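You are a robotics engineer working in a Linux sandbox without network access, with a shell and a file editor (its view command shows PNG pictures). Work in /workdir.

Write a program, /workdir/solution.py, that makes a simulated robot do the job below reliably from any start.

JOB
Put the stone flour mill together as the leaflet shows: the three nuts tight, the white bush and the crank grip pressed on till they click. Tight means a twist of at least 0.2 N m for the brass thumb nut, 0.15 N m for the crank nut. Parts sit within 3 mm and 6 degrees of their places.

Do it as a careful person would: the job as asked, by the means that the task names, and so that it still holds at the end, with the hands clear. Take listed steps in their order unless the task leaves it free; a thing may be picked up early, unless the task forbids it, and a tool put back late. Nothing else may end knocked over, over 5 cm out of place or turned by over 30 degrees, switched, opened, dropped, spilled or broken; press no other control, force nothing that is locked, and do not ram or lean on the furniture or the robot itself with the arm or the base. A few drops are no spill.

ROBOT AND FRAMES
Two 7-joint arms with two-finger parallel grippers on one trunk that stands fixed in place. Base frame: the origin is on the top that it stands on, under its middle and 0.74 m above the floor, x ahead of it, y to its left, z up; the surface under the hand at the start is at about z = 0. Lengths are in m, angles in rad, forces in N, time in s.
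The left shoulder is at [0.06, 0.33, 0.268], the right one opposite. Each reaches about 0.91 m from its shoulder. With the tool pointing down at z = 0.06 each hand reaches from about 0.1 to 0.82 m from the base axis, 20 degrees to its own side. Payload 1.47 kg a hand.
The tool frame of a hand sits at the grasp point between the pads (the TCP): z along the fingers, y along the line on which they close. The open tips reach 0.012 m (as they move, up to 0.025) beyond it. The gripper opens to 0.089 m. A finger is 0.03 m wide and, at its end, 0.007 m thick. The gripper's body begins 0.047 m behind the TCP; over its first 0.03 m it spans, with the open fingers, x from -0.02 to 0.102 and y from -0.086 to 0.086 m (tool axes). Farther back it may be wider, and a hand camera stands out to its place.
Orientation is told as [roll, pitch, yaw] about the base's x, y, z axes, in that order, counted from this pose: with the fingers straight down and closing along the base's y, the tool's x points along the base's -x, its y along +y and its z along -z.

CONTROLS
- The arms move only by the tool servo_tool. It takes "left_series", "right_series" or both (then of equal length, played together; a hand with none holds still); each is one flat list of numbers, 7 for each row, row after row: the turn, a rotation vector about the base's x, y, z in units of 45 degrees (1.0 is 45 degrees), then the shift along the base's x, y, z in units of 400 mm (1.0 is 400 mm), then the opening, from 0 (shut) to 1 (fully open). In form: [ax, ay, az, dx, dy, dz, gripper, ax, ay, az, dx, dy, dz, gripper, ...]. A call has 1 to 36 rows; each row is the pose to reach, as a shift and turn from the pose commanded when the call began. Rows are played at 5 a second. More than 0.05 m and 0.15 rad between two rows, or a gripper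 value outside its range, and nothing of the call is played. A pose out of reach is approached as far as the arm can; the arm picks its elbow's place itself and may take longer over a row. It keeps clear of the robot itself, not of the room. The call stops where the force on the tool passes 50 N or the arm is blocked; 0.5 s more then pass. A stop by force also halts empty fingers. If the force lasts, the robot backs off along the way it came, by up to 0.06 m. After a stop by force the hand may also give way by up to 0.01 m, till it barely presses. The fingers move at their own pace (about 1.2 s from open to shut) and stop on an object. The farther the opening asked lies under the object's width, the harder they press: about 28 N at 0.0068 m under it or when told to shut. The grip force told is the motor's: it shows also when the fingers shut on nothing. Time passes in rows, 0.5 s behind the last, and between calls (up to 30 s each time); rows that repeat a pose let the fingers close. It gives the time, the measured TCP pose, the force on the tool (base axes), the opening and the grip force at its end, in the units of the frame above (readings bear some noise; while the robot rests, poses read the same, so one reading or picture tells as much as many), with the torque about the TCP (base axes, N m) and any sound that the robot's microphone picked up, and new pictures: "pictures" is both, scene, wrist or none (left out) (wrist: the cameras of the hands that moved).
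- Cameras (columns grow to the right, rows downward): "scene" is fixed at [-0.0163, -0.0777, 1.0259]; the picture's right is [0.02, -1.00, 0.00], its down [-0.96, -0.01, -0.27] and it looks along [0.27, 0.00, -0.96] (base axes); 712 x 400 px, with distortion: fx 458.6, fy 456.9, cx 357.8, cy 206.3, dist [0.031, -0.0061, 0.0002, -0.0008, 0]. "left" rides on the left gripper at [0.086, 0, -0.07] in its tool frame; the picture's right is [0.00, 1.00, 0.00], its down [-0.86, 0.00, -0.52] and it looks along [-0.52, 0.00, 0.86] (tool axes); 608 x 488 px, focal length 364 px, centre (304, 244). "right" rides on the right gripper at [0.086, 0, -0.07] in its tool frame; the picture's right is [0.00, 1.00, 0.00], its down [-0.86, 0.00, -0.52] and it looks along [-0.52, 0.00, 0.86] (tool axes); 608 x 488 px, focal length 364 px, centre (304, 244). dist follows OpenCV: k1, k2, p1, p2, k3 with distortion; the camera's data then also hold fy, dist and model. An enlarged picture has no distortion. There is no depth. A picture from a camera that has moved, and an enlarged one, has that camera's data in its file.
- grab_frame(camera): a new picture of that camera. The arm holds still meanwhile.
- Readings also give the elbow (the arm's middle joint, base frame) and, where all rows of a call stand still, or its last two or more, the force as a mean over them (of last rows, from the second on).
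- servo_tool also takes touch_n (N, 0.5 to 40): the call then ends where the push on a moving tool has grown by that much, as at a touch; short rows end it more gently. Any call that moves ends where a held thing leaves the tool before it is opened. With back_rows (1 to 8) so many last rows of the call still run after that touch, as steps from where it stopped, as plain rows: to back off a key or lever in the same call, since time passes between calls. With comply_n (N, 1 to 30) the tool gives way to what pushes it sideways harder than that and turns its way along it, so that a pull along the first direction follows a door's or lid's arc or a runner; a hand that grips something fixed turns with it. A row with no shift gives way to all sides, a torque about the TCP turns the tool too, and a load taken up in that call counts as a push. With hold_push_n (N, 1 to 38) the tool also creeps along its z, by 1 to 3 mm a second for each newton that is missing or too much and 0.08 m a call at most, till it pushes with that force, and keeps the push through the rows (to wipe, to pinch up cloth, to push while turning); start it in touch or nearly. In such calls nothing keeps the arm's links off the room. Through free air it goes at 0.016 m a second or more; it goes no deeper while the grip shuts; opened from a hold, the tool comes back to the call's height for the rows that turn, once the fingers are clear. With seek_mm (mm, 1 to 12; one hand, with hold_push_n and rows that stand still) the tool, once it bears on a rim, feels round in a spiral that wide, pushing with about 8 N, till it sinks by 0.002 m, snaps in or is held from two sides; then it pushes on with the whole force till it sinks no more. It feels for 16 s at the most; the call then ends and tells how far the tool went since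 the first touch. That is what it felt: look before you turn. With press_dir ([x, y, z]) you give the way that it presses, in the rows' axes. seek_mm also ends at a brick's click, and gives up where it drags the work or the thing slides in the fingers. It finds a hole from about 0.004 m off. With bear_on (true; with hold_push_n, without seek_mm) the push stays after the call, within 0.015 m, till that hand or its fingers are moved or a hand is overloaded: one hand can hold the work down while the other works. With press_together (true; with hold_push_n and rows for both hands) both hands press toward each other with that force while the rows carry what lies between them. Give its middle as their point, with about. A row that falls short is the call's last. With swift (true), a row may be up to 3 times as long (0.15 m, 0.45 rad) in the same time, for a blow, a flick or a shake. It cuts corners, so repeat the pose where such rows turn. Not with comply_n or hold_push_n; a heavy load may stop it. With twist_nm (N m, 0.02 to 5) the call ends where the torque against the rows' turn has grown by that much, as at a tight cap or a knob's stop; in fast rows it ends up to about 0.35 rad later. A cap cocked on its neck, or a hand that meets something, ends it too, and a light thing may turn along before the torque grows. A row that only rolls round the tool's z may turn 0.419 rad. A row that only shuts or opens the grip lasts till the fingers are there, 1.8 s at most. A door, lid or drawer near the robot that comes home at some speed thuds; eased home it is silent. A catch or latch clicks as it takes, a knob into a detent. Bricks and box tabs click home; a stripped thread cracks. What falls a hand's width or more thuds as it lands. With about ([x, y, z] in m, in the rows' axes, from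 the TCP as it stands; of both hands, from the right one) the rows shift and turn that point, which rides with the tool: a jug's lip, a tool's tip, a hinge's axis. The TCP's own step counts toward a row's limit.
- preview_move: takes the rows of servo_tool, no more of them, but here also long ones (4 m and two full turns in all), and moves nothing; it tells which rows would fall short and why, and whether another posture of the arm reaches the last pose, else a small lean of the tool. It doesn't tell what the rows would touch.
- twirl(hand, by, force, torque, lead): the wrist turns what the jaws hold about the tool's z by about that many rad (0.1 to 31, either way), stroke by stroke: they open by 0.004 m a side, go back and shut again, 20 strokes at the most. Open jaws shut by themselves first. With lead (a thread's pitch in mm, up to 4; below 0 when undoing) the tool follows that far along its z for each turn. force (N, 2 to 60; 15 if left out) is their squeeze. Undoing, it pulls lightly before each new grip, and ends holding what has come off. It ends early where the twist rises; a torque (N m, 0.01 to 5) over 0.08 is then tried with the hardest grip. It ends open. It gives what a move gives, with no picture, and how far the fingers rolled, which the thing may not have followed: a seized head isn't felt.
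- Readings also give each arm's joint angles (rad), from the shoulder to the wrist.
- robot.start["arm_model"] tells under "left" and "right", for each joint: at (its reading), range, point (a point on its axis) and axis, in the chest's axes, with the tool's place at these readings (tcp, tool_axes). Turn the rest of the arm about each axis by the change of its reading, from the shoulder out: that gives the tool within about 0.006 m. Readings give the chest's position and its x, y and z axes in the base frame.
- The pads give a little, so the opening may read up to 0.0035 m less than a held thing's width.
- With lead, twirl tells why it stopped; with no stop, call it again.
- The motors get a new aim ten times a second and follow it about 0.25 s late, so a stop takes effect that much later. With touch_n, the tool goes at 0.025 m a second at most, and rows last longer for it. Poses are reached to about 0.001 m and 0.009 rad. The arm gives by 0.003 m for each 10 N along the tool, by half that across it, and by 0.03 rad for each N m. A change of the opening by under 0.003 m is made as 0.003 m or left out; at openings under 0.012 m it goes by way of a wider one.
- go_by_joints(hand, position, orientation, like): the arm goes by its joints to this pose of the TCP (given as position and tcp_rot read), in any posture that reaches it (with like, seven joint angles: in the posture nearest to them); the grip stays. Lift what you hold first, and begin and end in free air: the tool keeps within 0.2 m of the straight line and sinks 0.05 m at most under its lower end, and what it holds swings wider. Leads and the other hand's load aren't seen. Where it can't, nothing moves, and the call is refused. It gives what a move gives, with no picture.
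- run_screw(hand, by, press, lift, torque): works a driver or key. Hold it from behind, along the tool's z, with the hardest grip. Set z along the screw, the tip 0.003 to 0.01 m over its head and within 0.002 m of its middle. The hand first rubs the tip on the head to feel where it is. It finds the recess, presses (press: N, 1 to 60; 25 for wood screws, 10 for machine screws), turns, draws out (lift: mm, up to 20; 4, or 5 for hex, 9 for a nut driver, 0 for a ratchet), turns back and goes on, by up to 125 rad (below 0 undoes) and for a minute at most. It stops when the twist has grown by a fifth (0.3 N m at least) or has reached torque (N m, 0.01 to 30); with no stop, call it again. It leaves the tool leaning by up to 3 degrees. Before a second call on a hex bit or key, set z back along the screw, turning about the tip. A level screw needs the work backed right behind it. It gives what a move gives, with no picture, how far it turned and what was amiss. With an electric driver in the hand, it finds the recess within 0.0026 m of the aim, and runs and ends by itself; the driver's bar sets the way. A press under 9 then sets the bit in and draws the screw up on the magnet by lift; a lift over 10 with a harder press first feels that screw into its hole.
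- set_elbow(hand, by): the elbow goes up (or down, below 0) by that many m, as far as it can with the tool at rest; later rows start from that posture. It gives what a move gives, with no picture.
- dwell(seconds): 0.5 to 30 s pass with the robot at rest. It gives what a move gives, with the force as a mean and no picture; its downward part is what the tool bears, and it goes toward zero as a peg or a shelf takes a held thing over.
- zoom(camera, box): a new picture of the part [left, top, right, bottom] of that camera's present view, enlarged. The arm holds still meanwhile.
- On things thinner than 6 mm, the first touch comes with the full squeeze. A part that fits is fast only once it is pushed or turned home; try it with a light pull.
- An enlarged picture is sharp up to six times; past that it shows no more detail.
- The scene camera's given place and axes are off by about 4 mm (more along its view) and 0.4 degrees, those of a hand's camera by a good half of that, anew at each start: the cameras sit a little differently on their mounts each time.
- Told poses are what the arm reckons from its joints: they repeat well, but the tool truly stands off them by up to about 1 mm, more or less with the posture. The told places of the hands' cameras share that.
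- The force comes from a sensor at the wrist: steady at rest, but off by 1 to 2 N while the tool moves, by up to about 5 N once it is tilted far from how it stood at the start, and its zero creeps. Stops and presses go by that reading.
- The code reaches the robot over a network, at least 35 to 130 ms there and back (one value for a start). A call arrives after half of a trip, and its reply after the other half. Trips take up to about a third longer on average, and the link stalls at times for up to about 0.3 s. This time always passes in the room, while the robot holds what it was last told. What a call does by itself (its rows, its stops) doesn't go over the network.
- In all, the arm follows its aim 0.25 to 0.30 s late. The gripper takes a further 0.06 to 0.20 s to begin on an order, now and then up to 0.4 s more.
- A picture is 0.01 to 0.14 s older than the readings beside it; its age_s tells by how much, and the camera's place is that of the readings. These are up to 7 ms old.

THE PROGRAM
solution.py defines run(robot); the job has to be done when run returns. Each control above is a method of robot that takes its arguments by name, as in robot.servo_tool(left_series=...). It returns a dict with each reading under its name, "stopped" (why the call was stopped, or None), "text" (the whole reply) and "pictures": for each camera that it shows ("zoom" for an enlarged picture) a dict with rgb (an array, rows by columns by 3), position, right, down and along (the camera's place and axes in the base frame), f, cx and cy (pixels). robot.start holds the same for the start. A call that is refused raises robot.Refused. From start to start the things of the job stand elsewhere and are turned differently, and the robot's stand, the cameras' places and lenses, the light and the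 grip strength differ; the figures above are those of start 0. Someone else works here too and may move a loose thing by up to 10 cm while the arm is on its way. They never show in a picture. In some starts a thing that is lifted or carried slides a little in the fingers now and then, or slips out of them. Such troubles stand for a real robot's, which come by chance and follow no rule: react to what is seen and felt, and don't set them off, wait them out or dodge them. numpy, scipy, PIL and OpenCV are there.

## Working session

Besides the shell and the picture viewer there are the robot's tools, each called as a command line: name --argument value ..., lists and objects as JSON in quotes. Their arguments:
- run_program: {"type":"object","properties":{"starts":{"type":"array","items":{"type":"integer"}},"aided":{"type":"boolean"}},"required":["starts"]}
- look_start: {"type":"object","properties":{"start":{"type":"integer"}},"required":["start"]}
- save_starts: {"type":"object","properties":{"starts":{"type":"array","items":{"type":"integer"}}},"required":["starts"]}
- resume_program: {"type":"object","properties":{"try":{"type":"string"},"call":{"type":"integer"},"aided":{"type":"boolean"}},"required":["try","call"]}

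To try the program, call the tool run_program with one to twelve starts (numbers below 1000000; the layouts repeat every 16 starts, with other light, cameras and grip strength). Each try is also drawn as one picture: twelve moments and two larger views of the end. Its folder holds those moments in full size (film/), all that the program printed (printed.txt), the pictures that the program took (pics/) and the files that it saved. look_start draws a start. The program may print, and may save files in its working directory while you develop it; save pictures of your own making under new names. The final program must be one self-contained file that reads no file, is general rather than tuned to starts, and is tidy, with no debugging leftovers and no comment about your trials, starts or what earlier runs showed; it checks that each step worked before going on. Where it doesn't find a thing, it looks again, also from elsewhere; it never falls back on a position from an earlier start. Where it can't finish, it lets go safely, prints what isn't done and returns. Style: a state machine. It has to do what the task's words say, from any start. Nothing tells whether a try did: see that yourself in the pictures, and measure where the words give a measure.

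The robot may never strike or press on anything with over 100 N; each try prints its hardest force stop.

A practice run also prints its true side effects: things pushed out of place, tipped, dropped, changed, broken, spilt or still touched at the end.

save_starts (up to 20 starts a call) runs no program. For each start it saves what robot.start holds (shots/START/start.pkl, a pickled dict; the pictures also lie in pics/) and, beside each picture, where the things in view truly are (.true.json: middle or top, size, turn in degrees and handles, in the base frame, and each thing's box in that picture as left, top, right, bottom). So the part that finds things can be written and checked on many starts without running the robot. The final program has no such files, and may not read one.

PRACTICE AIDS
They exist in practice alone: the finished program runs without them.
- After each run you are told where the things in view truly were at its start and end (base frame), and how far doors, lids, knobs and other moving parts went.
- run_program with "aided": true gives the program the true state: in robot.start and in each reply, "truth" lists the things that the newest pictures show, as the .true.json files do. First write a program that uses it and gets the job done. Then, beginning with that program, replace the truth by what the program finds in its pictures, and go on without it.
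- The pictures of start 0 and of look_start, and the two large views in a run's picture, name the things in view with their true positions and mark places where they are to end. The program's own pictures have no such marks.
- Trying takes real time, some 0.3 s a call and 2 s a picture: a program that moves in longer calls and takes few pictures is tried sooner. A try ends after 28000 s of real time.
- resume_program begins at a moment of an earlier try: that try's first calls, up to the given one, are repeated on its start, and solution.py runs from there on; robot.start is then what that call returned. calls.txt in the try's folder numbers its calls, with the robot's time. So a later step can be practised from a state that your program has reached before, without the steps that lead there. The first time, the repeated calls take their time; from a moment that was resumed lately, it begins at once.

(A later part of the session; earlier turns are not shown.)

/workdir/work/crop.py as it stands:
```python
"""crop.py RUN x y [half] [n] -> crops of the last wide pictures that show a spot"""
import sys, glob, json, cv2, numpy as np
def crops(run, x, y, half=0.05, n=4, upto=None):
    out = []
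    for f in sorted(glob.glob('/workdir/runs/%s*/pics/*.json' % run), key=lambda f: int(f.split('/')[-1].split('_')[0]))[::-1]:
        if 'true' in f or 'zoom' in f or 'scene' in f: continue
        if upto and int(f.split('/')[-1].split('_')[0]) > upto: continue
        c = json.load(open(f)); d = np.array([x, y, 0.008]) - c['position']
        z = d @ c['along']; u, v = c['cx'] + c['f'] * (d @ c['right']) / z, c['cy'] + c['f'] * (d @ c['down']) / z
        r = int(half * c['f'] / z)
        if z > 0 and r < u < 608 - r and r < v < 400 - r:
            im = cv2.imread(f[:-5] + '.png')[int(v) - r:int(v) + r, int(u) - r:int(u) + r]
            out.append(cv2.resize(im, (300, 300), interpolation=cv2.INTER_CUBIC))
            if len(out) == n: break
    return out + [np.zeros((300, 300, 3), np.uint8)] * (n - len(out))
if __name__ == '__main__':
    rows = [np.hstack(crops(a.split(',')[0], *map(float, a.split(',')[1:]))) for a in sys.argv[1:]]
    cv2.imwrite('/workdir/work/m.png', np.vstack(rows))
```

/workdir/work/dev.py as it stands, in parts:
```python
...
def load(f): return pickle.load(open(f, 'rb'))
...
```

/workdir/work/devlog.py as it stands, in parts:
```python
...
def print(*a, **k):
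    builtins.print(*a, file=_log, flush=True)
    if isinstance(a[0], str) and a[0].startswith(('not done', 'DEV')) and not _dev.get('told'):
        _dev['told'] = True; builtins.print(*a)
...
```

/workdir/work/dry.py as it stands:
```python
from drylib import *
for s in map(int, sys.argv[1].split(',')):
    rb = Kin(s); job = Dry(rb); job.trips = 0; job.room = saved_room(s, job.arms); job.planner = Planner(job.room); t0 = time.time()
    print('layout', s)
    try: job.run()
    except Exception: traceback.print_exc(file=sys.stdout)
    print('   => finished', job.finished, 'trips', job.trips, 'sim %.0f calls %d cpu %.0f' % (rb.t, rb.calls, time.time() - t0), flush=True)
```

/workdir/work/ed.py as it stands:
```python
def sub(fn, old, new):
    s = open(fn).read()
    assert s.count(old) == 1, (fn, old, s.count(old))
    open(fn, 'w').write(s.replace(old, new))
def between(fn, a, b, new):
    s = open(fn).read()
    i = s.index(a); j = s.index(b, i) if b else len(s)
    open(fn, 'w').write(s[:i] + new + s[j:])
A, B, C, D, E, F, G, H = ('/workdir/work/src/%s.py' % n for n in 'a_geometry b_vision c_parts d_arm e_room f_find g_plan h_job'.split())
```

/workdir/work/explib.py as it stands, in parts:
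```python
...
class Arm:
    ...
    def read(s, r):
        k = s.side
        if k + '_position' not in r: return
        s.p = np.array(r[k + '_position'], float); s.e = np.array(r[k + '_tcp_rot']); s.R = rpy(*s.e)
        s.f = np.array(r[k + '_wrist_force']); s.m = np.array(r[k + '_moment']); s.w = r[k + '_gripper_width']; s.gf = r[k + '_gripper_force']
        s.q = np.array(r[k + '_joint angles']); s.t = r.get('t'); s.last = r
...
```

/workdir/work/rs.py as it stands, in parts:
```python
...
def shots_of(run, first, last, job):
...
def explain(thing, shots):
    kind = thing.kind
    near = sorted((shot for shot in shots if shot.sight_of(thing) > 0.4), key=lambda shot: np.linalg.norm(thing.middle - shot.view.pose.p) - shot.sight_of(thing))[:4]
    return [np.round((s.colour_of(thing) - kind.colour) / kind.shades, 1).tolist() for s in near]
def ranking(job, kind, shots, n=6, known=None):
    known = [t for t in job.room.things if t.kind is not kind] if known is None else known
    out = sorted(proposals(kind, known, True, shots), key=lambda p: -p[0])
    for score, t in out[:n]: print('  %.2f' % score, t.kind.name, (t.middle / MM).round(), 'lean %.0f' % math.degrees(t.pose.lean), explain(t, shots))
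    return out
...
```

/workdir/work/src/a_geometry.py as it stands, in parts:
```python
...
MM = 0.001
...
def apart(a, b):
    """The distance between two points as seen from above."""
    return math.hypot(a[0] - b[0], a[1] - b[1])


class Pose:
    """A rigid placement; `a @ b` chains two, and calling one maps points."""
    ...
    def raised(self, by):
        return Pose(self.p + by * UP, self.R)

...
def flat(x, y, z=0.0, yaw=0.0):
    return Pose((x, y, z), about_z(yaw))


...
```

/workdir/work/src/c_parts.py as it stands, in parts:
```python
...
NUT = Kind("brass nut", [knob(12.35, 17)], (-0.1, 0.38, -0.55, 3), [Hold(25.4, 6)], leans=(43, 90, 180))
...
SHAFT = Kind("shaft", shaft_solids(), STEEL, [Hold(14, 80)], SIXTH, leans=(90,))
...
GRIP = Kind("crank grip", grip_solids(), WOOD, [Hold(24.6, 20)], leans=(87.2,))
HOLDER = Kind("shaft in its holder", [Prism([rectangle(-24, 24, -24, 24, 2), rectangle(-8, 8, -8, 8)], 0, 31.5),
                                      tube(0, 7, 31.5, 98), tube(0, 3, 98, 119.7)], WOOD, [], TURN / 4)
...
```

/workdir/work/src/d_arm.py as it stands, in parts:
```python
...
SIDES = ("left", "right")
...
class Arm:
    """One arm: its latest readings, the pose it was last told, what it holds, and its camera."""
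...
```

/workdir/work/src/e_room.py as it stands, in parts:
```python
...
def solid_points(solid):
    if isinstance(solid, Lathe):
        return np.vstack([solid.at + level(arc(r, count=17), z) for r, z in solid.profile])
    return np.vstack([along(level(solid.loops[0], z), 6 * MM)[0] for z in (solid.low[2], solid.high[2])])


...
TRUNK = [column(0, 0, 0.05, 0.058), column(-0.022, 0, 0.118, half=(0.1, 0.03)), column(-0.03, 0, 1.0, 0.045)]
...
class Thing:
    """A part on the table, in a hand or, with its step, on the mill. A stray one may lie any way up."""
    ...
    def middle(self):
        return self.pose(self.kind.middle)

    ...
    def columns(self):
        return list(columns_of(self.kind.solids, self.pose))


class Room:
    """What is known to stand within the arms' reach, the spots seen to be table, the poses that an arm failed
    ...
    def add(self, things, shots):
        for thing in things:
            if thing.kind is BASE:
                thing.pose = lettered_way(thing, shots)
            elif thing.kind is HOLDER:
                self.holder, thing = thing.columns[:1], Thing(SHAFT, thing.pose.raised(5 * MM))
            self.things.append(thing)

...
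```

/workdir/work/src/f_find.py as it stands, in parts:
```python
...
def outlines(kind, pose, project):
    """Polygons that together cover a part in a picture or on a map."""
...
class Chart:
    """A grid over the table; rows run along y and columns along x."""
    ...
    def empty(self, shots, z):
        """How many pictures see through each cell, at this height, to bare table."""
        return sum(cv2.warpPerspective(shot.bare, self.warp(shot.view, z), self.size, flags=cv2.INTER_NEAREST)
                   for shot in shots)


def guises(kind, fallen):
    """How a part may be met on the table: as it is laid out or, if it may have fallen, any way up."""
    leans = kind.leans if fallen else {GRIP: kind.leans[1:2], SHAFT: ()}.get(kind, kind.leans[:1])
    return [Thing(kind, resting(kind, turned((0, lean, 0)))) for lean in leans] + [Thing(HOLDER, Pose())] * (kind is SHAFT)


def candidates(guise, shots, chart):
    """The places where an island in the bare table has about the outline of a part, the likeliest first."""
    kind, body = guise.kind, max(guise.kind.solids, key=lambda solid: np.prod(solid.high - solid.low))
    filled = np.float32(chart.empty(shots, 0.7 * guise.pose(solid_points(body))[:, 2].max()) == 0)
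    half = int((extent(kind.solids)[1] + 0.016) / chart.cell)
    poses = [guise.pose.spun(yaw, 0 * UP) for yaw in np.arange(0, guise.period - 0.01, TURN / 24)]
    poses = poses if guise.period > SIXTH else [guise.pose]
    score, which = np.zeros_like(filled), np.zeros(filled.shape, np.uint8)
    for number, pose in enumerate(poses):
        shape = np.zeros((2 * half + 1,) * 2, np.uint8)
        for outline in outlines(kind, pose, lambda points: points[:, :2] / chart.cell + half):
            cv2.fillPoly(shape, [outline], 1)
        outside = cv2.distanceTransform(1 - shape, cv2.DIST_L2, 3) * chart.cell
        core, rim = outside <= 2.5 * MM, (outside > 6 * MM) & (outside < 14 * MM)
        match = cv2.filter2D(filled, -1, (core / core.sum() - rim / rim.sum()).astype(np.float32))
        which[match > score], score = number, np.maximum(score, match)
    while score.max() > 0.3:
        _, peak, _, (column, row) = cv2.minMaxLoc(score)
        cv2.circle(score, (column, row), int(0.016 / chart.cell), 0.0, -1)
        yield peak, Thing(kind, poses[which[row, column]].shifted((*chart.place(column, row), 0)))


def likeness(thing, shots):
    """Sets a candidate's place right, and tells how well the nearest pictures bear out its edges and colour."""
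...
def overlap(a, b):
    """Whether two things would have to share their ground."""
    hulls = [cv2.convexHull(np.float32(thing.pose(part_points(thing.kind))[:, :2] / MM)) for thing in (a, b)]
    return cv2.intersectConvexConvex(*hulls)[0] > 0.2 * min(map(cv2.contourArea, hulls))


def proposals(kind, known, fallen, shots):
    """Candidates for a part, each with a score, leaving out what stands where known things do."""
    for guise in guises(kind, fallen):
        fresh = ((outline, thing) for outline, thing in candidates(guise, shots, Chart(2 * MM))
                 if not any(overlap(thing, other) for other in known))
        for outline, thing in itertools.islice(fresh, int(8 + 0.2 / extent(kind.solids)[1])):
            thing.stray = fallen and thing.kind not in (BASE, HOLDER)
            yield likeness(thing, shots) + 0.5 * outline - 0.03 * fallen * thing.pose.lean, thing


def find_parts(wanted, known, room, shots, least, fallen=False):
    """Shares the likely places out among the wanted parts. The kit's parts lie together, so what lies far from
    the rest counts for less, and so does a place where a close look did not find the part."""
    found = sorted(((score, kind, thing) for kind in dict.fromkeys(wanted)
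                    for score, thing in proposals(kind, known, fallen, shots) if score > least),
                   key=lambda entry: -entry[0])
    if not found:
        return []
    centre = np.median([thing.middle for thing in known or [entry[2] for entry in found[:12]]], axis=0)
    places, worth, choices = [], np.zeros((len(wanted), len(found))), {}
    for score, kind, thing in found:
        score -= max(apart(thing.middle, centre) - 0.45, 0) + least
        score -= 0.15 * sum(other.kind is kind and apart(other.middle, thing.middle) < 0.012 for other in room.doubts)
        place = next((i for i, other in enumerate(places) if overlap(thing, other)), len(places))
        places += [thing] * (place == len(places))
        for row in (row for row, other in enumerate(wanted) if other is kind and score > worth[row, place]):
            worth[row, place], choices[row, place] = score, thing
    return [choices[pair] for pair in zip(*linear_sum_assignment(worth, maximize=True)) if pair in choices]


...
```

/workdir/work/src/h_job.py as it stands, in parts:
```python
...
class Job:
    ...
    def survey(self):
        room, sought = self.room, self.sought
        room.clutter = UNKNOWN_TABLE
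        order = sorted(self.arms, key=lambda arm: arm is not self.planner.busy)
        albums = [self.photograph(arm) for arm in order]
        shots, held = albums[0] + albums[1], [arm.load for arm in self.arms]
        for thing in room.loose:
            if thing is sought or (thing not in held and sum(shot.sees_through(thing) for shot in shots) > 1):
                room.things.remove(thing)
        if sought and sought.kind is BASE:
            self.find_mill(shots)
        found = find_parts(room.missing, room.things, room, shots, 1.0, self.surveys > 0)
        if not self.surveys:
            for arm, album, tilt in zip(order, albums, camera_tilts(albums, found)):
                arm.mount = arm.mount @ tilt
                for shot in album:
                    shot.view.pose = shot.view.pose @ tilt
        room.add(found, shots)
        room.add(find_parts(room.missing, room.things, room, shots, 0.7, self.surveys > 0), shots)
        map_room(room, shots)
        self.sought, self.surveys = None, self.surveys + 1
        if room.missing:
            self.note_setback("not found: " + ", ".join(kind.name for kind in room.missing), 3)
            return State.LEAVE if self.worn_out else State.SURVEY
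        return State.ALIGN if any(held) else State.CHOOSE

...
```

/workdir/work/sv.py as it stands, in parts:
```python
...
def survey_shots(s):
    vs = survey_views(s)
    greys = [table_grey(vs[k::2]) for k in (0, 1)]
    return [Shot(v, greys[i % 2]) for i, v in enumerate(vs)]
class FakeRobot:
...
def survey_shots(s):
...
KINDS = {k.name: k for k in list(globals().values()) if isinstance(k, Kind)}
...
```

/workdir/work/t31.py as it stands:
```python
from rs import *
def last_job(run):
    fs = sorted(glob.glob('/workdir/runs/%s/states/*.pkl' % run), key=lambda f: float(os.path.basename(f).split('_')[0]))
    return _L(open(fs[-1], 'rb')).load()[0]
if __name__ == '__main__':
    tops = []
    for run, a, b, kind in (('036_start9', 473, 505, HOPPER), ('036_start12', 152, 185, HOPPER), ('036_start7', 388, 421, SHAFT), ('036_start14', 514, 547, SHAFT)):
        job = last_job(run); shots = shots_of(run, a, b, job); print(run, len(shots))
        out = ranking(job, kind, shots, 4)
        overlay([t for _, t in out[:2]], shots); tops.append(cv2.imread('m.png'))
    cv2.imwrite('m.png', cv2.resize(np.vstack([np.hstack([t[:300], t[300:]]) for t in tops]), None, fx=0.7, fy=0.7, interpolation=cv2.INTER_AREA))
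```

View /workdir/work/m.png

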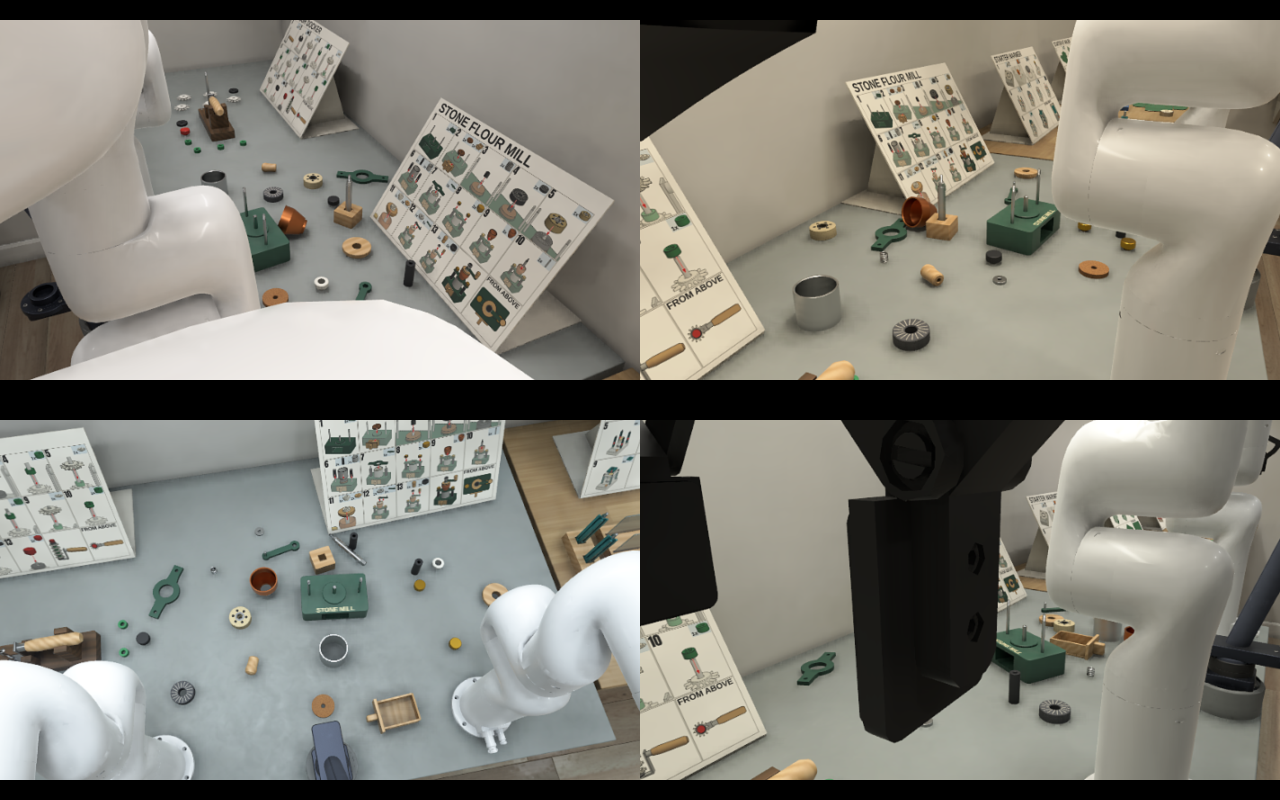

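```bash
cd /workdir/work; sed -i 's/^from rs import \*/from rs import *\nfrom dg import _L/' t31.py; python3 t31.py
```

```text
036_start9 16
  0.94 hopper [370. 146.  25.] lean 70 [[0.8, -0.5, 0.3], [0.8, -0.5, 0.2], [0.9, -0.6, 0.3], [0.8, -0.6, 0.2]]
  0.62 hopper [360. 150.  28.] lean 0 [[0.7, -0.6, 0.3], [0.8, -0.6, 0.3], [1.0, -0.6, 0.4], [0.9, -1.1, 0.7]]
  0.59 hopper [358. 146.  25.] lean 69 [[0.8, -0.6, 0.2], [0.8, -0.5, 0.2], [0.9, -0.6, 0.3], [0.8, -0.7, 0.2]]
  0.51 hopper [362. 150.  28.] lean 180 [[0.7, -0.5, 0.3], [0.6, -0.5, 0.2], [0.7, -0.6, 0.3], [0.8, -0.7, 0.2]]
036_start12 15
  0.35 hopper [284. 792.  28.] lean 0 [[2.3, -4.0, 3.8]]
  0.32 hopper [266. 716.  28.] lean 0 [[2.3, -4.0, 3.8], [2.4, -3.9, 3.8], [-0.2, -3.9, 3.8]]
  0.31 hopper [350. 710.  28.] lean 0 [[2.7, -4.0, 3.8], [2.3, -3.9, 3.8]]
  0.29 hopper [328. 604.  25.] lean 69 [[1.5, -3.3, 3.2], [2.0, -3.3, 3.2], [1.1, -2.9, 2.8], [0.9, -2.7, 2.5]]
036_start7 13
  1.02 shaft in its holder [450. -65.  60.] lean 0 [[0.3, 0.0, -0.0], [0.2, 0.2, -0.3], [0.1, 0.2, -0.3], [0.5, 0.1, -0.1]]
  0.61 shaft [504. -93.  57.] lean 0 [[-0.8, -0.1, 0.1], [0.2, 0.0, 0.1], [0.2, -0.1, 0.1], [0.2, 1.4, -1.1]]
  0.56 shaft [332. 393.  57.] lean 0 [[0.1, -0.1, 0.1], [0.6, -0.0, 0.1]]
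  0.56 shaft in its holder [324. 469.  60.] lean 0 [[-0.9, -0.4, 0.5], [0.6, -0.2, 0.3]]
036_start14 16
  0.91 shaft in its holder [454.  -8.  60.] lean 0 [[0.4, -0.3, 0.4], [0.1, -0.1, 0.1], [0.1, -0.4, 0.3], [0.2, -0.3, 0.3]]
  0.74 shaft [450. -52.   7.] lean 90 [[-0.7, 0.3, -0.1], [-0.8, 0.3, -0.1], [-0.3, 0.2, 0.0], [-0.1, 0.2, -0.0]]
  0.70 shaft [451. -41.   7.] lean 90 [[-0.6, 0.2, -0.1], [-0.9, 0.2, -0.1], [-0.5, 0.1, -0.0], [-0.3, 0.1, -0.1]]
  0.66 shaft [461. -30.   7.] lean 90 [[-0.4, 0.7, -0.5], [-0.4, 0.5, -0.2], [-1.3, 0.9, -0.8], [-1.3, 1.0, -0.8]]
```

```bash
cd /workdir/work; cat > p7.py <<'EOF'
from ed import *
sub(F, '''def candidates(guise, shots, chart):
    """The places where an island in the bare table has about the outline of a part, the likeliest first."""
    kind, body = guise.kind, max(guise.kind.solids, key=lambda solid: np.prod(solid.high - solid.low))
    filled = np.float32(chart.empty(shots, 0.7 * guise.pose(solid_points(body))[:, 2].max()) == 0)
''', '''def candidates(guise, known, shots, chart):
    """The places where an island in the bare table, less the known things, has about the outline of a part;
    the likeliest first."""
    kind, body = guise.kind, max(guise.kind.solids, key=lambda solid: np.prod(solid.high - solid.low))
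    filled = np.float32(chart.empty(shots, 0.7 * guise.pose(solid_points(body))[:, 2].max()) == 0)
    for thing in known:
        for outline in outlines(thing.kind, thing.pose, lambda points: (points[:, :2] - chart.low) / chart.cell):
            cv2.fillPoly(filled, [outline], 0.0)
            cv2.polylines(filled, [outline], True, 0.0, 3)
''')
sub(F, 'candidates(guise, shots, Chart(2 * MM))', 'candidates(guise, known, shots, Chart(2 * MM))')
EOF
python3 p7.py; python3 t31.py; python3 crop.py 036_start12,0.52,-0.04,0.09 036_start7,0.47,-0.12,0.09 036_start14,0.45,-0.04,0.09
```

```text
036_start9 16
  1.00 hopper [369. 147.  25.] lean 70 [[0.8, -0.5, 0.2], [0.8, -0.5, 0.2], [0.8, -0.6, 0.3], [0.8, -0.6, 0.2]]
  0.75 hopper [359. 146.  25.] lean 69 [[0.8, -0.6, 0.2], [0.8, -0.6, 0.2], [0.9, -0.6, 0.3], [0.9, -0.7, 0.3]]
  0.71 hopper [360. 150.  28.] lean 0 [[0.7, -0.6, 0.3], [0.8, -0.6, 0.3], [1.0, -0.6, 0.4], [0.9, -1.1, 0.7]]
  0.68 hopper [366. 154.  25.] lean 69 [[0.8, -0.6, 0.2], [0.8, -0.5, 0.2], [0.9, -0.6, 0.3], [0.9, -0.7, 0.3]]
036_start12 15
  0.52 hopper [525. -34.  25.] lean 70 [[0.8, -0.7, 0.3], [0.9, -0.6, 0.2], [1.1, -0.6, 0.2], [0.2, -0.7, 0.5]]
  0.46 hopper [526. -33.  28.] lean 180 [[0.6, -0.6, 0.2], [0.6, -0.5, 0.1], [1.0, -0.6, 0.2], [-0.4, -0.1, 0.3]]
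  0.43 hopper [523. -29.  28.] lean 0 [[0.7, -0.7, 0.3], [0.7, -0.6, 0.2], [1.4, -0.9, 0.4], [0.8, -1.0, 0.8]]
  0.35 hopper [284. 792.  28.] lean 0 [[2.3, -4.0, 3.8]]
036_start7 13
  1.02 shaft in its holder [450. -65.  60.] lean 0 [[0.3, 0.0, -0.0], [0.2, 0.2, -0.3], [0.1, 0.2, -0.3], [0.5, 0.1, -0.1]]
  0.61 shaft [504. -93.  57.] lean 0 [[-0.8, -0.1, 0.1], [0.2, 0.0, 0.1], [0.2, -0.1, 0.1], [0.2, 1.4, -1.1]]
  0.53 shaft in its holder [438. -68.  60.] lean 0 [[0.1, -0.1, 0.1], [0.3, -0.0, -0.0], [0.2, -0.0, -0.0], [0.1, -0.0, -0.1]]
  0.53 shaft [-37. 672.   7.] lean 90 [[-0.1, 1.1, -1.0]]
036_start14 16
  0.91 shaft in its holder [454.  -8.  60.] lean 0 [[0.4, -0.3, 0.4], [0.1, -0.1, 0.1], [0.1, -0.4, 0.3], [0.2, -0.3, 0.3]]
  0.78 shaft [81. 59. 57.] lean 0 [[-0.9, 0.1, 0.1], [-0.8, 0.3, -0.0]]
  0.78 shaft [450. -52.   7.] lean 90 [[-0.7, 0.3, -0.1], [-0.8, 0.3, -0.1], [-0.3, 0.2, 0.0], [-0.1, 0.2, -0.0]]
  0.72 shaft [451. -41.   7.] lean 90 [[-0.6, 0.2, -0.1], [-0.9, 0.2, -0.1], [-0.5, 0.1, -0.0], [-0.3, 0.1, -0.1]]
```

View /workdir/work/m.png

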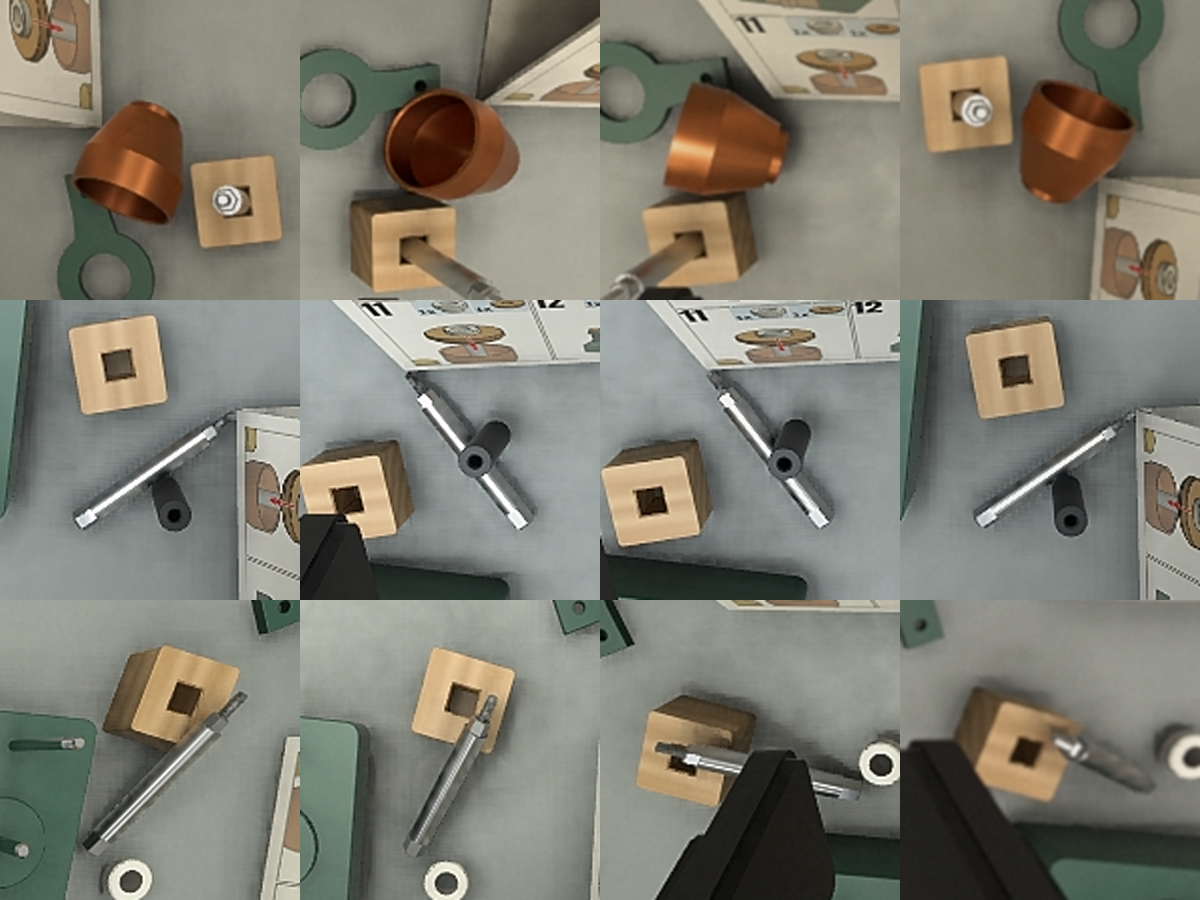

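```bash
cd /workdir/work; cat > t32.py <<'EOF'
from t31 import *
job = last_job('036_start7'); shots = shots_of('036_start7', 388, 421, job)
known = [t for t in job.room.things if t.kind is not SHAFT]
g = guises(SHAFT, True)[1]; print(g.pose.lean)
for i, (peak, t) in enumerate(candidates(g, known, shots, Chart(2 * MM))):
    if apart(t.middle, (0.465, -0.115, 0)) < 0.05:
        print(i, '%.2f' % peak, t.middle / MM, math.degrees(math.atan2(t.pose.R[1, 2], t.pose.R[0, 2])), [o.kind.name for o in known if overlap(t, o)], explain(t, shots)); print('   ', likeness(t, shots), t.middle / MM)
ch = Chart(2 * MM); f = ch.empty(shots, 0.01) == 0
im = np.uint8(f) * 255; c = ((np.array([0.465, -0.115]) - ch.low) / ch.cell).astype(int)
cv2.imwrite('m.png', cv2.resize(im[c[1] - 70:c[1] + 70, c[0] - 70:c[0] + 70], None, fx=3, fy=3, interpolation=cv2.INTER_NEAREST))
EOF
python3 t32.py
```

```text
1.5707963267948963
39 0.48 [ 472. -132.    7.] -150.00000000000003 ['pillar'] [[-0.8, 0.3, -0.1], [-0.8, 0.3, -0.0], [-0.7, 0.5, -0.3], [-0.5, 0.6, -0.4]]
    0.45776424761135276 [ 469.731 -130.662    7.   ]
111 0.42 [ 488. -122.    7.] 29.999999999999996 ['pillar'] [[-0.7, 0.5, -0.3], [-0.6, 0.4, -0.1], [-0.6, 0.6, -0.3], [-0.4, 0.8, -0.4]]
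    0.42429673211280716 [ 487.107 -125.336    7.   ]
132 0.42 [480. -92.   7.] -75.00000000000003 [] [[-0.6, 1.1, -0.7], [-0.7, 1.1, -0.6], [-0.0, 7.3, -7.8], [-0.1, 7.4, -7.9]]
    -0.13221811722281887 [472.703 -91.948   7.   ]
164 0.40 [ 458. -140.    7.] -135.00000000000003 ['pillar'] [[-0.6, 0.2, -0.1], [-0.0, 0.1, 0.1], [-0.5, 0.2, -0.0], [-0.2, 0.4, -0.2]]
    0.42292479857586085 [ 461.385 -136.611    7.   ]
200 0.38 [ 502. -114.    7.] 29.999999999999996 ['pillar'] [[-0.8, 0.7, -0.3], [-0.6, 0.6, -0.4], [-0.5, 0.8, -0.4], [-0.3, 0.9, -0.5]]
    0.34079217794144173 [ 500.151 -114.206    7.   ]
211 0.37 [ 438. -152.    7.] 180.0 [] [[-0.5, -0.0, 0.1], [-0.3, -0.1, 0.1], [-0.3, -0.1, 0.1], [-0.4, -0.1, 0.1]]
    0.23925469537062385 [ 432.352 -144.3      7.   ]
242 0.36 [476. -76.   7.] 105.0 [] [[-0.5, 1.0, -0.6], [-0.0, 6.2, -6.5], [0.0, 7.5, -8.0], [-0.5, 1.1, -0.5]]
    -0.6029839057184367 [469.828 -79.719   7.   ]
248 0.35 [434. -80.   7.] -60.00000000000005 [] [[-0.3, 1.1, -1.1], [-0.4, 0.1, -0.1], [-0.4, 0.1, -0.0], [-0.9, 0.1, -0.3]]
    0.266624931924966 [441.185 -89.581   7.   ]
277 0.33 [452. -88.   7.] 14.999999999999998 [] [[-0.1, 3.9, -4.1], [-1.0, 0.6, -0.5], [0.2, 6.7, -7.0], [0.1, 7.0, -7.5]]
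    0.0 [452. -88.   7.]
291 0.32 [ 492. -140.    7.] -120.00000000000004 [] [[-0.2, -0.1, 0.2], [-0.9, 0.1, 0.0], [-0.7, -0.1, 0.1], [-0.3, -0.0, 0.1]]
    0.09863147090776839 [ 500.323 -133.949    7.   ]
302 0.32 [430. -96.   7.] -165.00000000000003 [] [[-0.3, 1.4, -1.5], [-0.2, 0.1, -0.1], [-0.3, 0.2, -0.1], [-0.6, 0.1, -0.1]]
    -0.7948423049797565 [437.983 -88.635   7.   ]
```

View /workdir/work/m.png

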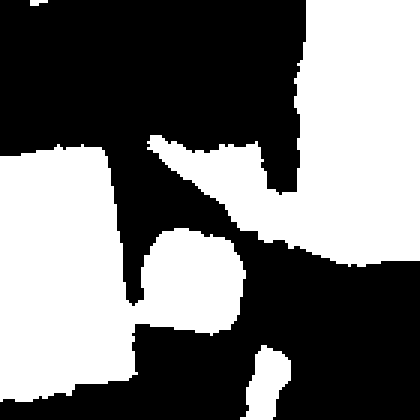

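```bash
cd /workdir/work; python3 - <<'EOF'
from crop import *
rows = [np.hstack(crops('036_start10', 0.29, -0.17, 0.13, 4, upto)) for upto in (40, 513, 765)]
cv2.imwrite('m.png', np.vstack(rows))
EOF
grep -nE "thing (drawer|lid|runner|hopper)" /workdir/runs/036_start10/log.txt | cut -c1-80 | head -30
```

```text
4:    thing drawer       [272.8  -84.88  16.3 ] yaw -90 lean 0.00
7:    thing runner stone [454.56 -96.95  10.  ] yaw -0 lean 0.00
14:    thing hopper       [ 164.54 -123.96   28.  ] yaw -0 lean 0.00
16:    thing lid          [ 387.95 -219.68    6.95] yaw -0 lean 0.00
37:    thing drawer       [272.8  -84.88  16.3 ] yaw -90 lean 0.00
40:    thing runner stone [454.56 -96.95  10.  ] yaw -0 lean 0.00
46:    thing hopper       [ 164.54 -123.96   28.  ] yaw -0 lean 0.00
48:    thing lid          [ 387.95 -219.68    6.95] yaw -0 lean 0.00
246:    thing drawer       [272.8  -84.88  16.3 ] yaw -90 lean 0.00
249:    thing runner stone [454.56 -96.95  10.  ] yaw -0 lean 0.00
255:    thing hopper       [ 164.54 -123.96   28.  ] yaw -0 lean 0.00
257:    thing lid          [ 387.95 -219.68    6.95] yaw -0 lean 0.00
298:    thing drawer       [272.8  -84.88  16.3 ] yaw -90 lean 0.00
301:    thing runner stone [454.56 -96.95  10.  ] yaw -0 lean 0.00
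307:    thing hopper       [ 164.54 -123.96   28.  ] yaw -0 lean 0.00
309:    thing lid          [ 387.95 -219.68    6.95] yaw -0 lean 0.00
380:    thing drawer       [272.8  -84.88  16.3 ] yaw -90 lean 0.00
383:    thing runner stone [454.56 -96.95  10.  ] yaw -0 lean 0.00
389:    thing hopper       [ 164.54 -123.96   28.  ] yaw -0 lean 0.00
391:    thing lid          [ 387.95 -219.68    6.95] yaw -0 lean 0.00
513:    thing drawer       [272.8  -84.88  16.3 ] yaw -90 lean 0.00
516:    thing runner stone [454.56 -96.95  10.  ] yaw -0 lean 0.00
521:    thing hopper       [ 164.54 -123.96   28.  ] yaw -0 lean 0.00
523:    thing lid          [ 387.95 -219.68    6.95] yaw -0 lean 0.00
604:    thing drawer       [272.8  -84.88  16.3 ] yaw -90 lean 0.00
611:    thing hopper       [ 164.54 -123.96   28.  ] yaw -0 lean 0.00
613:    thing lid          [ 387.95 -219.68    6.95] yaw -0 lean 0.00
621:    thing runner stone [ 344.38 -188.91   10.  ] yaw -0 lean 0.00
657:    thing drawer       [272.8  -84.88  16.3 ] yaw -90 lean 0.00
663:    thing hopper       [ 164.54 -123.96   28.  ] yaw -0 lean 0.00
```

View /workdir/work/m.png

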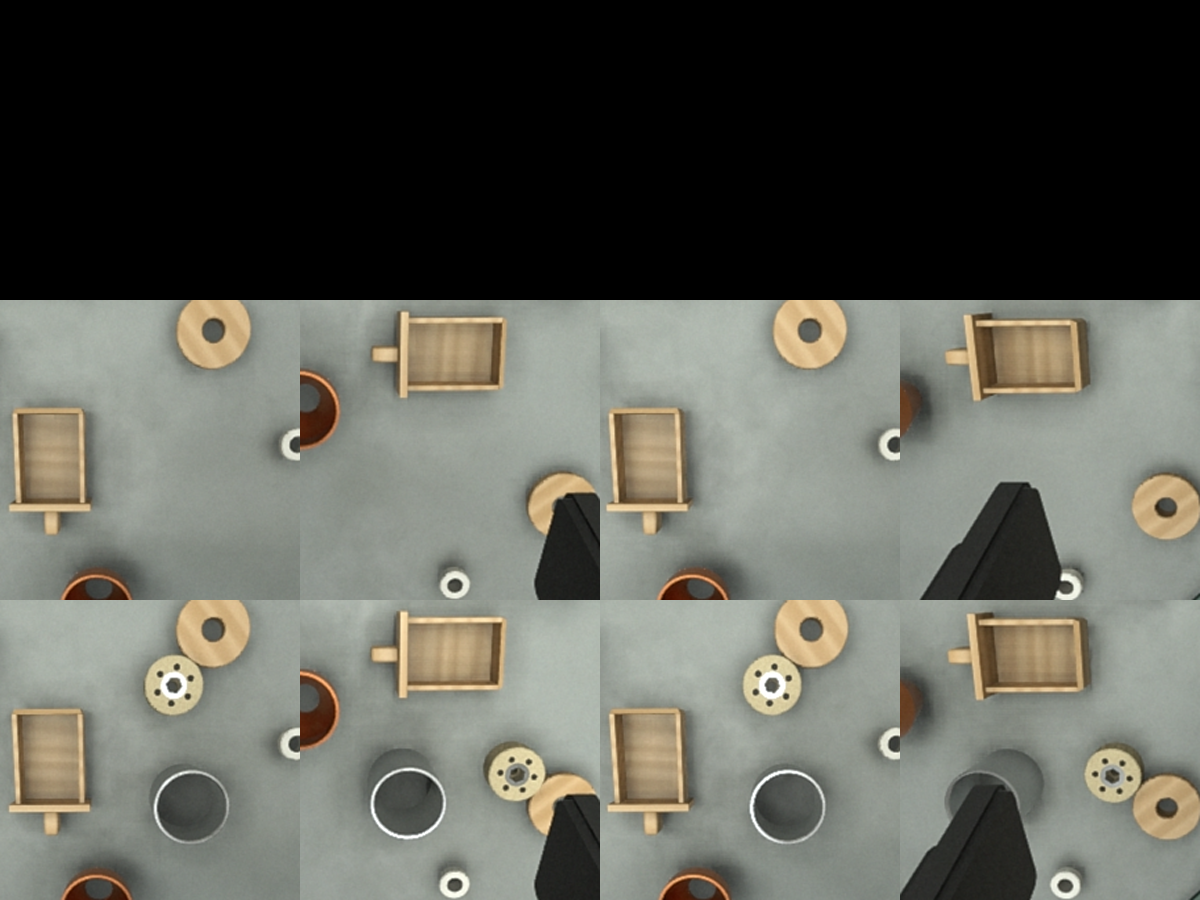

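```bash
cd /workdir/work; cat > t33.py <<'EOF'
from t31 import *
job = last_job('036_start10'); shots = shots_of('036_start10', 733, 765, job)
for t in job.room.things:
    if t.kind is NUT and t.middle[0] > 0.2: t.pose = flat(0.4924, -0.0541)
ranking(job, GRIP, shots, 4)
EOF
python3 t33.py; python3 crop.py 036_start10,0.47,-0.03,0.09
```

```text
  0.76 crank grip [423.  15.  12.] lean 87 [[-0.2, 0.1, -0.2], [-0.1, 0.1, -0.3], [-0.1, -0.5, 0.5], [-0.2, -1.0, 0.8]]
  0.68 crank grip [504. 114.  19.] lean 0 [[-0.4, -1.2, 1.4], [0.1, -0.3, 0.2], [-1.2, -0.5, 0.5], [-0.1, -0.1, 0.0]]
  0.68 crank grip [483. 112.  19.] lean 0 [[0.1, 0.1, -0.1], [0.4, -0.3, 0.4], [-0.2, 0.1, -0.2], [0.2, -0.1, 0.1]]
  0.62 crank grip [490.  88.  19.] lean 0 [[-0.0, -0.0, 0.0], [-0.4, 0.2, -0.2], [-0.8, -0.2, 0.3], [-1.0, 0.1, -0.0]]
```

View /workdir/work/m.png

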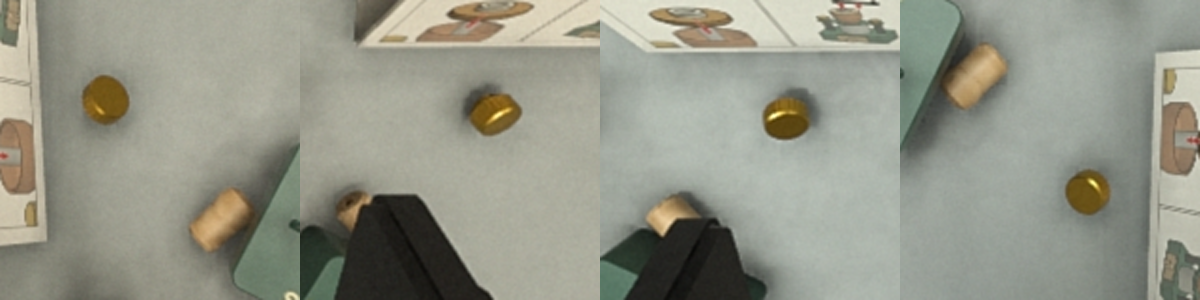

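```bash
cd /workdir/work; grep -n "holder" src/*.py | cut -c1-170; grep -nE "errand crank|width|could not" /workdir/runs/036_start1/log.txt | cut -c1-160 | sed -n '1,40p'; grep -nE -B12 "runner stone NO WAY" /workdir/runs/036_start1/log.txt | grep -E "runner|base" | cut -c1-120;  grep -nE -B25 "drawer NO WAY" /workdir/runs/036_start5/log.txt | grep -E "drawer|base" | cut -c1-120
```

```text
src/c_parts.py:124:HOLDER = Kind("shaft in its holder", [Prism([rectangle(-24, 24, -24, 24, 2), rectangle(-8, 8, -8, 8)], 0, 31.5),
src/e_room.py:126:        self.things, self.clutter, self.holder, self.denied, self.doubts = [], [], [], [], []
src/e_room.py:142:        """The loose parts that can be put aside; the shaft only stands in its holder."""
src/e_room.py:155:        return [*TRUNK, *self.clutter, *self.holder]
src/e_room.py:167:                self.holder, thing = thing.columns[:1], Thing(SHAFT, thing.pose.raised(5 * MM))
src/f_find.py:259:    known = [*room.holder, *(piece for thing in room.things for piece in thing.columns)] or TRUNK
src/h_job.py:540:        step, nut, holder = self.step, self.room.done(self.step), None
src/h_job.py:543:            holder, tool = self.clamp_crank(CRANK.height, True)
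src/h_job.py:544:            arm = self.room.other(holder)
src/h_job.py:555:        if holder:
src/h_job.py:556:            holder.back_off()
29:    width 27.5 F [-0.1  0.2 -0.9] grip 27.6 off [-0.77  0.38  0.9 ]
30:crank nut: could not put it on a free spot of the table: thrown
57:  errand crank nut left [ 469.65 -101.28   13.3 ] lean 90 > 0 [ 472. -104.    0.] ease 0.66 w 27.2
69:    width 27.3 F [-0.8 -0.2 -0.3] grip 28.0 off [ 1.9   0.41 -0.11]
75:  errand crank nut left [ 475.92 -105.54    8.6 ] lean 0 > 0 SEAT ease 0.58 w 27.2
84:  errand crank nut left [ 477.11 -105.14    8.6 ] lean 0 > 0 SEAT ease 0.50 w 27.2
96:    width 14.0 F [ 0.3  0.3 -0.9] grip 27.9 off [-0.63 -0.28  2.53]
97:crank: could not put it on a free spot of the table: thrown
124:  errand crank left [347.57 160.74  12.65] lean 0 > 0 SEAT ease 0.81 w 13.8
132:  errand crank left [349.64 160.91   5.02] lean 168 > 168 [402.11 235.    10.21] ease 0.96 w 13.8
140:    width 14.0 F [-0.6 -0.5 -1. ] grip 28.2 off [ 0.42  0.11 -0.06]
147:  errand crank left [392.16 200.02   5.02] lean 168 > 78 [ 246.16 -346.45   78.85] ease 0.43 w 13.8
155:crank: could not pick it up: something is in the fingers' way
158:  errand crank left [391.77 199.39   5.02] lean 168 > 168 [434.46 241.04  10.21] ease 1.03 w 13.8
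166:    width 14.0 F [-1.  -0.4 -0.8] grip 28.0 off [ 0.17 -0.02 -0.16]
172:  errand crank left [408.61 215.61   5.02] lean 168 > 78 [ 246.21 -346.51   78.85] ease 0.43 w 13.8
180:crank: could not pick it up: something is in the fingers' way
183:  errand crank left [408.79 215.1    5.02] lean 168 > 168 [450.23 273.28  10.21] ease 1.05 w 13.8
191:    width 14.0 F [-1.3 -0.4 -1.1] grip 28.3 off [0.15 0.15 0.29]
197:  errand crank left [424.19 248.2    5.02] lean 168 > 78 [644.31 260.43  11.37] ease 0.58 w 13.8
205:crank: could not pick it up: something is in the fingers' way
208:  errand crank left [424.78 248.74   5.02] lean 168 > 78 [ 187.04 -195.36   78.85] ease 0.37 w 13.8
214:crank: could not pick it up: something is in the fingers' way
217:  errand crank left [423.8  248.3    5.02] lean 168 > 168 [434.4  282.91  10.21] ease 1.15 w 13.8
225:    width 14.0 F [-1.  -0.1 -0.8] grip 28.1 off [-0.33  0.04 -0.3 ]
231:  errand crank left [424.34 247.87   5.02] lean 168 > 78 [628.46 235.73  11.37] ease 0.34 w 13.8
239:crank: could not pick it up: something is in the fingers' way
242:  errand crank left [424.56 248.2    5.02] lean 168 > 78 [ 187.08 -195.51   78.85] ease 0.38 w 13.8
248:crank: could not pick it up: something is in the fingers' way
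251:  errand crank left [423.62 246.75   5.02] lean 168 > 168 [415.82 283.5   10.21] ease 1.16 w 13.8
259:    width 14.0 F [-1.2  0.3 -0.8] grip 27.4 off [ 0.09 -0.17  0.14]
265:  errand crank left [424.38 247.36   5.02] lean 168 > 78 [ 187.09 -195.58   78.85] ease 0.38 w 13.8
273:crank: could not pick it up: something is in the fingers' way
284:    width 48.1 F [-1.   0.3 -1.6] grip 27.7 off [-1.27  0.13  1.31]
286:runner stone: could not put it on a free spot of the table: thrown
319:    width 25.9 F [-0.4  0.  -0.5] grip 27.6 off [ 0.91 -0.12 -0.17]
320:brass nut: could not put it on a free spot of the table: thrown
358:    width 25.9 F [-1.2  0.3 -1. ] grip 27.1 off [-0.46  0.09  3.75]
403:    width 58.9 F [-0.1  0.  -1.5] grip 27.7 off [ 0.48 -0.05  0.1 ]
405:hopper: could not put it on a free spot of the table: thrown
310-    thing runner stone [576.56  86.24  10.  ] yaw -0 lean 0.00
311-    thing base         [358.08  23.55  59.65] yaw -87 lean 0.00
313:  ## RESULT runner stone NO WAY
210-drawer: the drawer is not where it was
231-    thing drawer       [ 224.7  -193.66   16.3 ] yaw -60 lean 0.00
232-    thing base         [220.43  75.31  59.65] yaw -171 lean 0.00
234:  ## RESULT drawer NO WAY
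```

```bash
cd /workdir/work; cat > p8.py <<'EOF'
from ed import *
sub(E, "self.things, self.clutter, self.holder, self.denied, self.doubts = [], [], [], [], []", "self.things, self.clutter, self.holders, self.denied, self.doubts = [], [], [], [], []")
sub(E, "return [*TRUNK, *self.clutter, *self.holder]", "return [*TRUNK, *self.clutter, *(holder.columns[0] for holder in self.holders)]")
sub(E, "self.holder, thing = thing.columns[:1], Thing(SHAFT, thing.pose.raised(5 * MM))", "self.holders, thing = [thing], Thing(SHAFT, thing.pose.raised(5 * MM))")
sub(F, "known = [*room.holder, *(piece for thing in room.things for piece in thing.columns)] or TRUNK", "known = [piece for thing in room.things + room.holders for piece in thing.columns] or TRUNK")
sub(F, '''                    for score, thing in proposals(kind, known, fallen, shots) if score > least),
''', '''                    for score, thing in proposals(kind, known + room.holders * (kind is not SHAFT), fallen, shots)
                    if score > least),
''')
sub(H, '''        room.add(find_parts(room.missing, room.things, room, shots, 0.7, self.surveys > 0), shots)
''', '''        for least in (0.7, 0.45)[:1 + (self.surveys > 0)]:
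            room.add(find_parts(room.missing, room.things, room, shots, least, self.surveys > 0), shots)
''')
EOF
python3 p8.py; grep -n "holder" drylib.py dry.py dry2.py sv.py fake.py | cut -c1-200; grep -ln "find_parts" *.py; cat drylib.py | head -60
```

```text
sv.py:81:        r = room_of(s); pickle.dump(([(t.kind.name, t.pose.p, t.pose.R) for t in r.things], r.clutter, r.holder, r.floor), open(fn, 'wb'))
sv.py:82:    things, clutter, holder, floor = load(fn); room = Room(arms)
sv.py:83:    room.things, room.clutter, room.holder, room.floor = [Thing(KINDS[n], Pose(p, R)) for n, p, R in things], clutter, holder, floor
e2.py
e3.py
e4.py
p2.py
p8.py
t16.py
t2.py
from why import *
import sys, traceback
class Dry(Job):
    def sight(self, arm, thing, search, turns=()): return True
    def sight_twice(self, arm, thing): pass
    def sight_crank(self, arm, thing): return True
    def identify(self, arm, thing): thing.stray = False
    def mind_load(self, arm): return True
    def measure(self, thing, guess, view, search): return Fit(guess, 1.0, 100)
    @staticmethod
    def measure_load(arm, view, guess, search=0.0): return Fit(guess, 1.0, 100)
    @staticmethod
    def run_down(arm, nut): arm.wind_to(0.0)
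    def survey(self):
        if self.surveys: print('   RESURVEY'); self.setbacks[self.step] += 99; return State.LEAVE
        self.surveys = 1
        self.room.clutter, clutter = UNKNOWN_TABLE, self.room.clutter
        for arm in self.arms: self.photograph(arm)
        self.room.clutter = clutter
        return State.CHOOSE
    def choose(self):
        t0 = time.process_time(); r = super().choose(); e = self.errand; dt = time.process_time() - t0
        if r is State.SURVEY and VERBOSE:
            for thing in [t for t in self.room.loose if t.kind is self.step.kind]:
                sp = self.planner.spaces((thing,)); print('   thing at', thing.middle, 'axis', thing.pose.R[:, 2], 'base', self.room.base.pose.p)
                for p in self.planner.picks(thing, sp, True)[:8]:
                    t = thing.pose @ p.grasp
                    print('     ', p.arm.side, 'lean %.2f ease %.2f' % (math.pi - t.lean, p.ease), why(sp[p.arm], t, hand_points(p.hold.opening)))
        if r is State.LOCATE:
            tool = e.thing.pose @ e.grasp
            if not e.step or e.ease < 0.5 or dt > 5:
                print('  ', self.step.kind.name + ':', e.thing.kind.name, e.arm.side, 'from', e.thing.middle[:2].round(2), 'to', 'SEAT' if e.step else (e.goal.p[:2].round(2), round(math.degrees(e.goal.yaw))), 'ease %.2f' % e.ease, 'w %.0f' % (e.hold.width / MM), 'lean %.2f' % (math.pi - tool.lean), 'cpu %.0f' % dt, flush=True)
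            if e.ease < 0.5 and VERBOSE:
                sp = Space(self.room, e.arm, (e.thing,))
                print('        pick ', why(sp, tool, hand_points(e.hold.opening)))
                print('        place', why(sp, e.goal.raised(0.01 if e.step else 0) @ e.grasp, hand_points(e.hold.opening)))
            self.trips += 1
        return r
    def insert(self):
        self.clicks_before = self.clicks; e = self.errand; e.arm.move(self.goal(self.step.onto) @ e.arm.in_hand.inverse); return State.CHECK
    def travel(self, arm, goal):
        try: super().travel(arm, goal)
        except Trouble:
            print('   NO ROUTE', arm.side, arm.aim.p, '->', goal.p, 'load', arm.load and arm.load.kind.name, 'comfort %.2f' % Space(self.room, arm).comfort(goal), sys._getframe(1).f_code.co_name); raise
Arm.shots = lambda self, p: print('   shots', len(p)) if len(p) < 8 else None
Arm.close_view = lambda self, *a: None
Arm.twirl = lambda self, *a: True
def _lean(self, *a): self.clicks += 1
Arm.lean = _lean
def _shut_on(self, width): self.set_opening(width); self.clicks += 1
Arm.shut_on = _shut_on
VERBOSE = "-v" in sys.argv
_print = print
def print(*a, **k):
    if not (isinstance(a[0], str) and any(w in a[0] for w in (': in place', ': tight', ': shut', 'clicked home', 'not done'))): _print(*a, **k)
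Job.note_setback.__globals__['print'] = print
```

```bash
cd /workdir/work; python3 - <<'EOF'
s = open('sv.py').read()
s = s.replace("room.things, room.clutter, room.holder, room.floor = [Thing(KINDS[n], Pose(p, R)) for n, p, R in things], clutter, holder, floor",
 "room.things, room.clutter, room.floor = [Thing(KINDS[n], Pose(p, R)) for n, p, R in things], clutter, floor\n    room.holders = [Thing(HOLDER, flat(c[0], c[1], 0, math.atan2(c[3], c[2]))) for c in holder]")
open('sv.py', 'w').write(s)
EOF
cat > reg.py <<'EOF'
from sv import *
import sys
for s in map(int, sys.argv[1].split(',')):
    t0 = time.process_time(); shots = survey_shots(s); rb = FakeRobot(s); room = Room([Arm(rb, side) for side in SIDES])
    room.add(find_parts(room.missing, room.things, room, shots, 1.0), shots); n = len(room.missing)
    room.add(find_parts(room.missing, room.things, room, shots, 0.7), shots)
    ref = [Thing(KINDS[k], Pose(p, R)) for k, p, R in load(f'/workdir/work/cache/found{s}.pkl')]
    bad = [t.kind.name for t in room.things if min(apart(t.middle, r.middle) for r in ref if r.kind is t.kind) > 0.004]
    print(s, 'second pass', n, 'missing', [k.name for k in room.missing], 'bad', bad, 'cpu %.0f' % (time.process_time() - t0), flush=True)
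EOF
(python3 reg.py 0,1,2,3,4,5,6,7 > r1.txt 2>&1 &) ; python3 reg.py 8,9,10,11,12,13,14,15; sleep 5; cat r1.txt
```

```text
Traceback (most recent call last):
  File "/workdir/work/reg.py", line 8, in <module>
    bad = [t.kind.name for t in room.things if min(apart(t.middle, r.middle) for r in ref if r.kind is t.kind) > 0.004]
                                               ~~~^^^^^^^^^^^^^^^^^^^^^^^^^^^^^^^^^^^^^^^^^^^^^^^^^^^^^^^^^^^^
ValueError: min() iterable argument is emptyTraceback (most recent call last):
  File "/workdir/work/reg.py", line 8, in <module>
    bad = [t.kind.name for t in room.things if min(apart(t.middle, r.middle) for r in ref if r.kind is t.kind) > 0.004]
                                               ~~~^^^^^^^^^^^^^^^^^^^^^^^^^^^^^^^^^^^^^^^^^^^^^^^^^^^^^^^^^^^^
ValueError: min() iterable argument is empty
```

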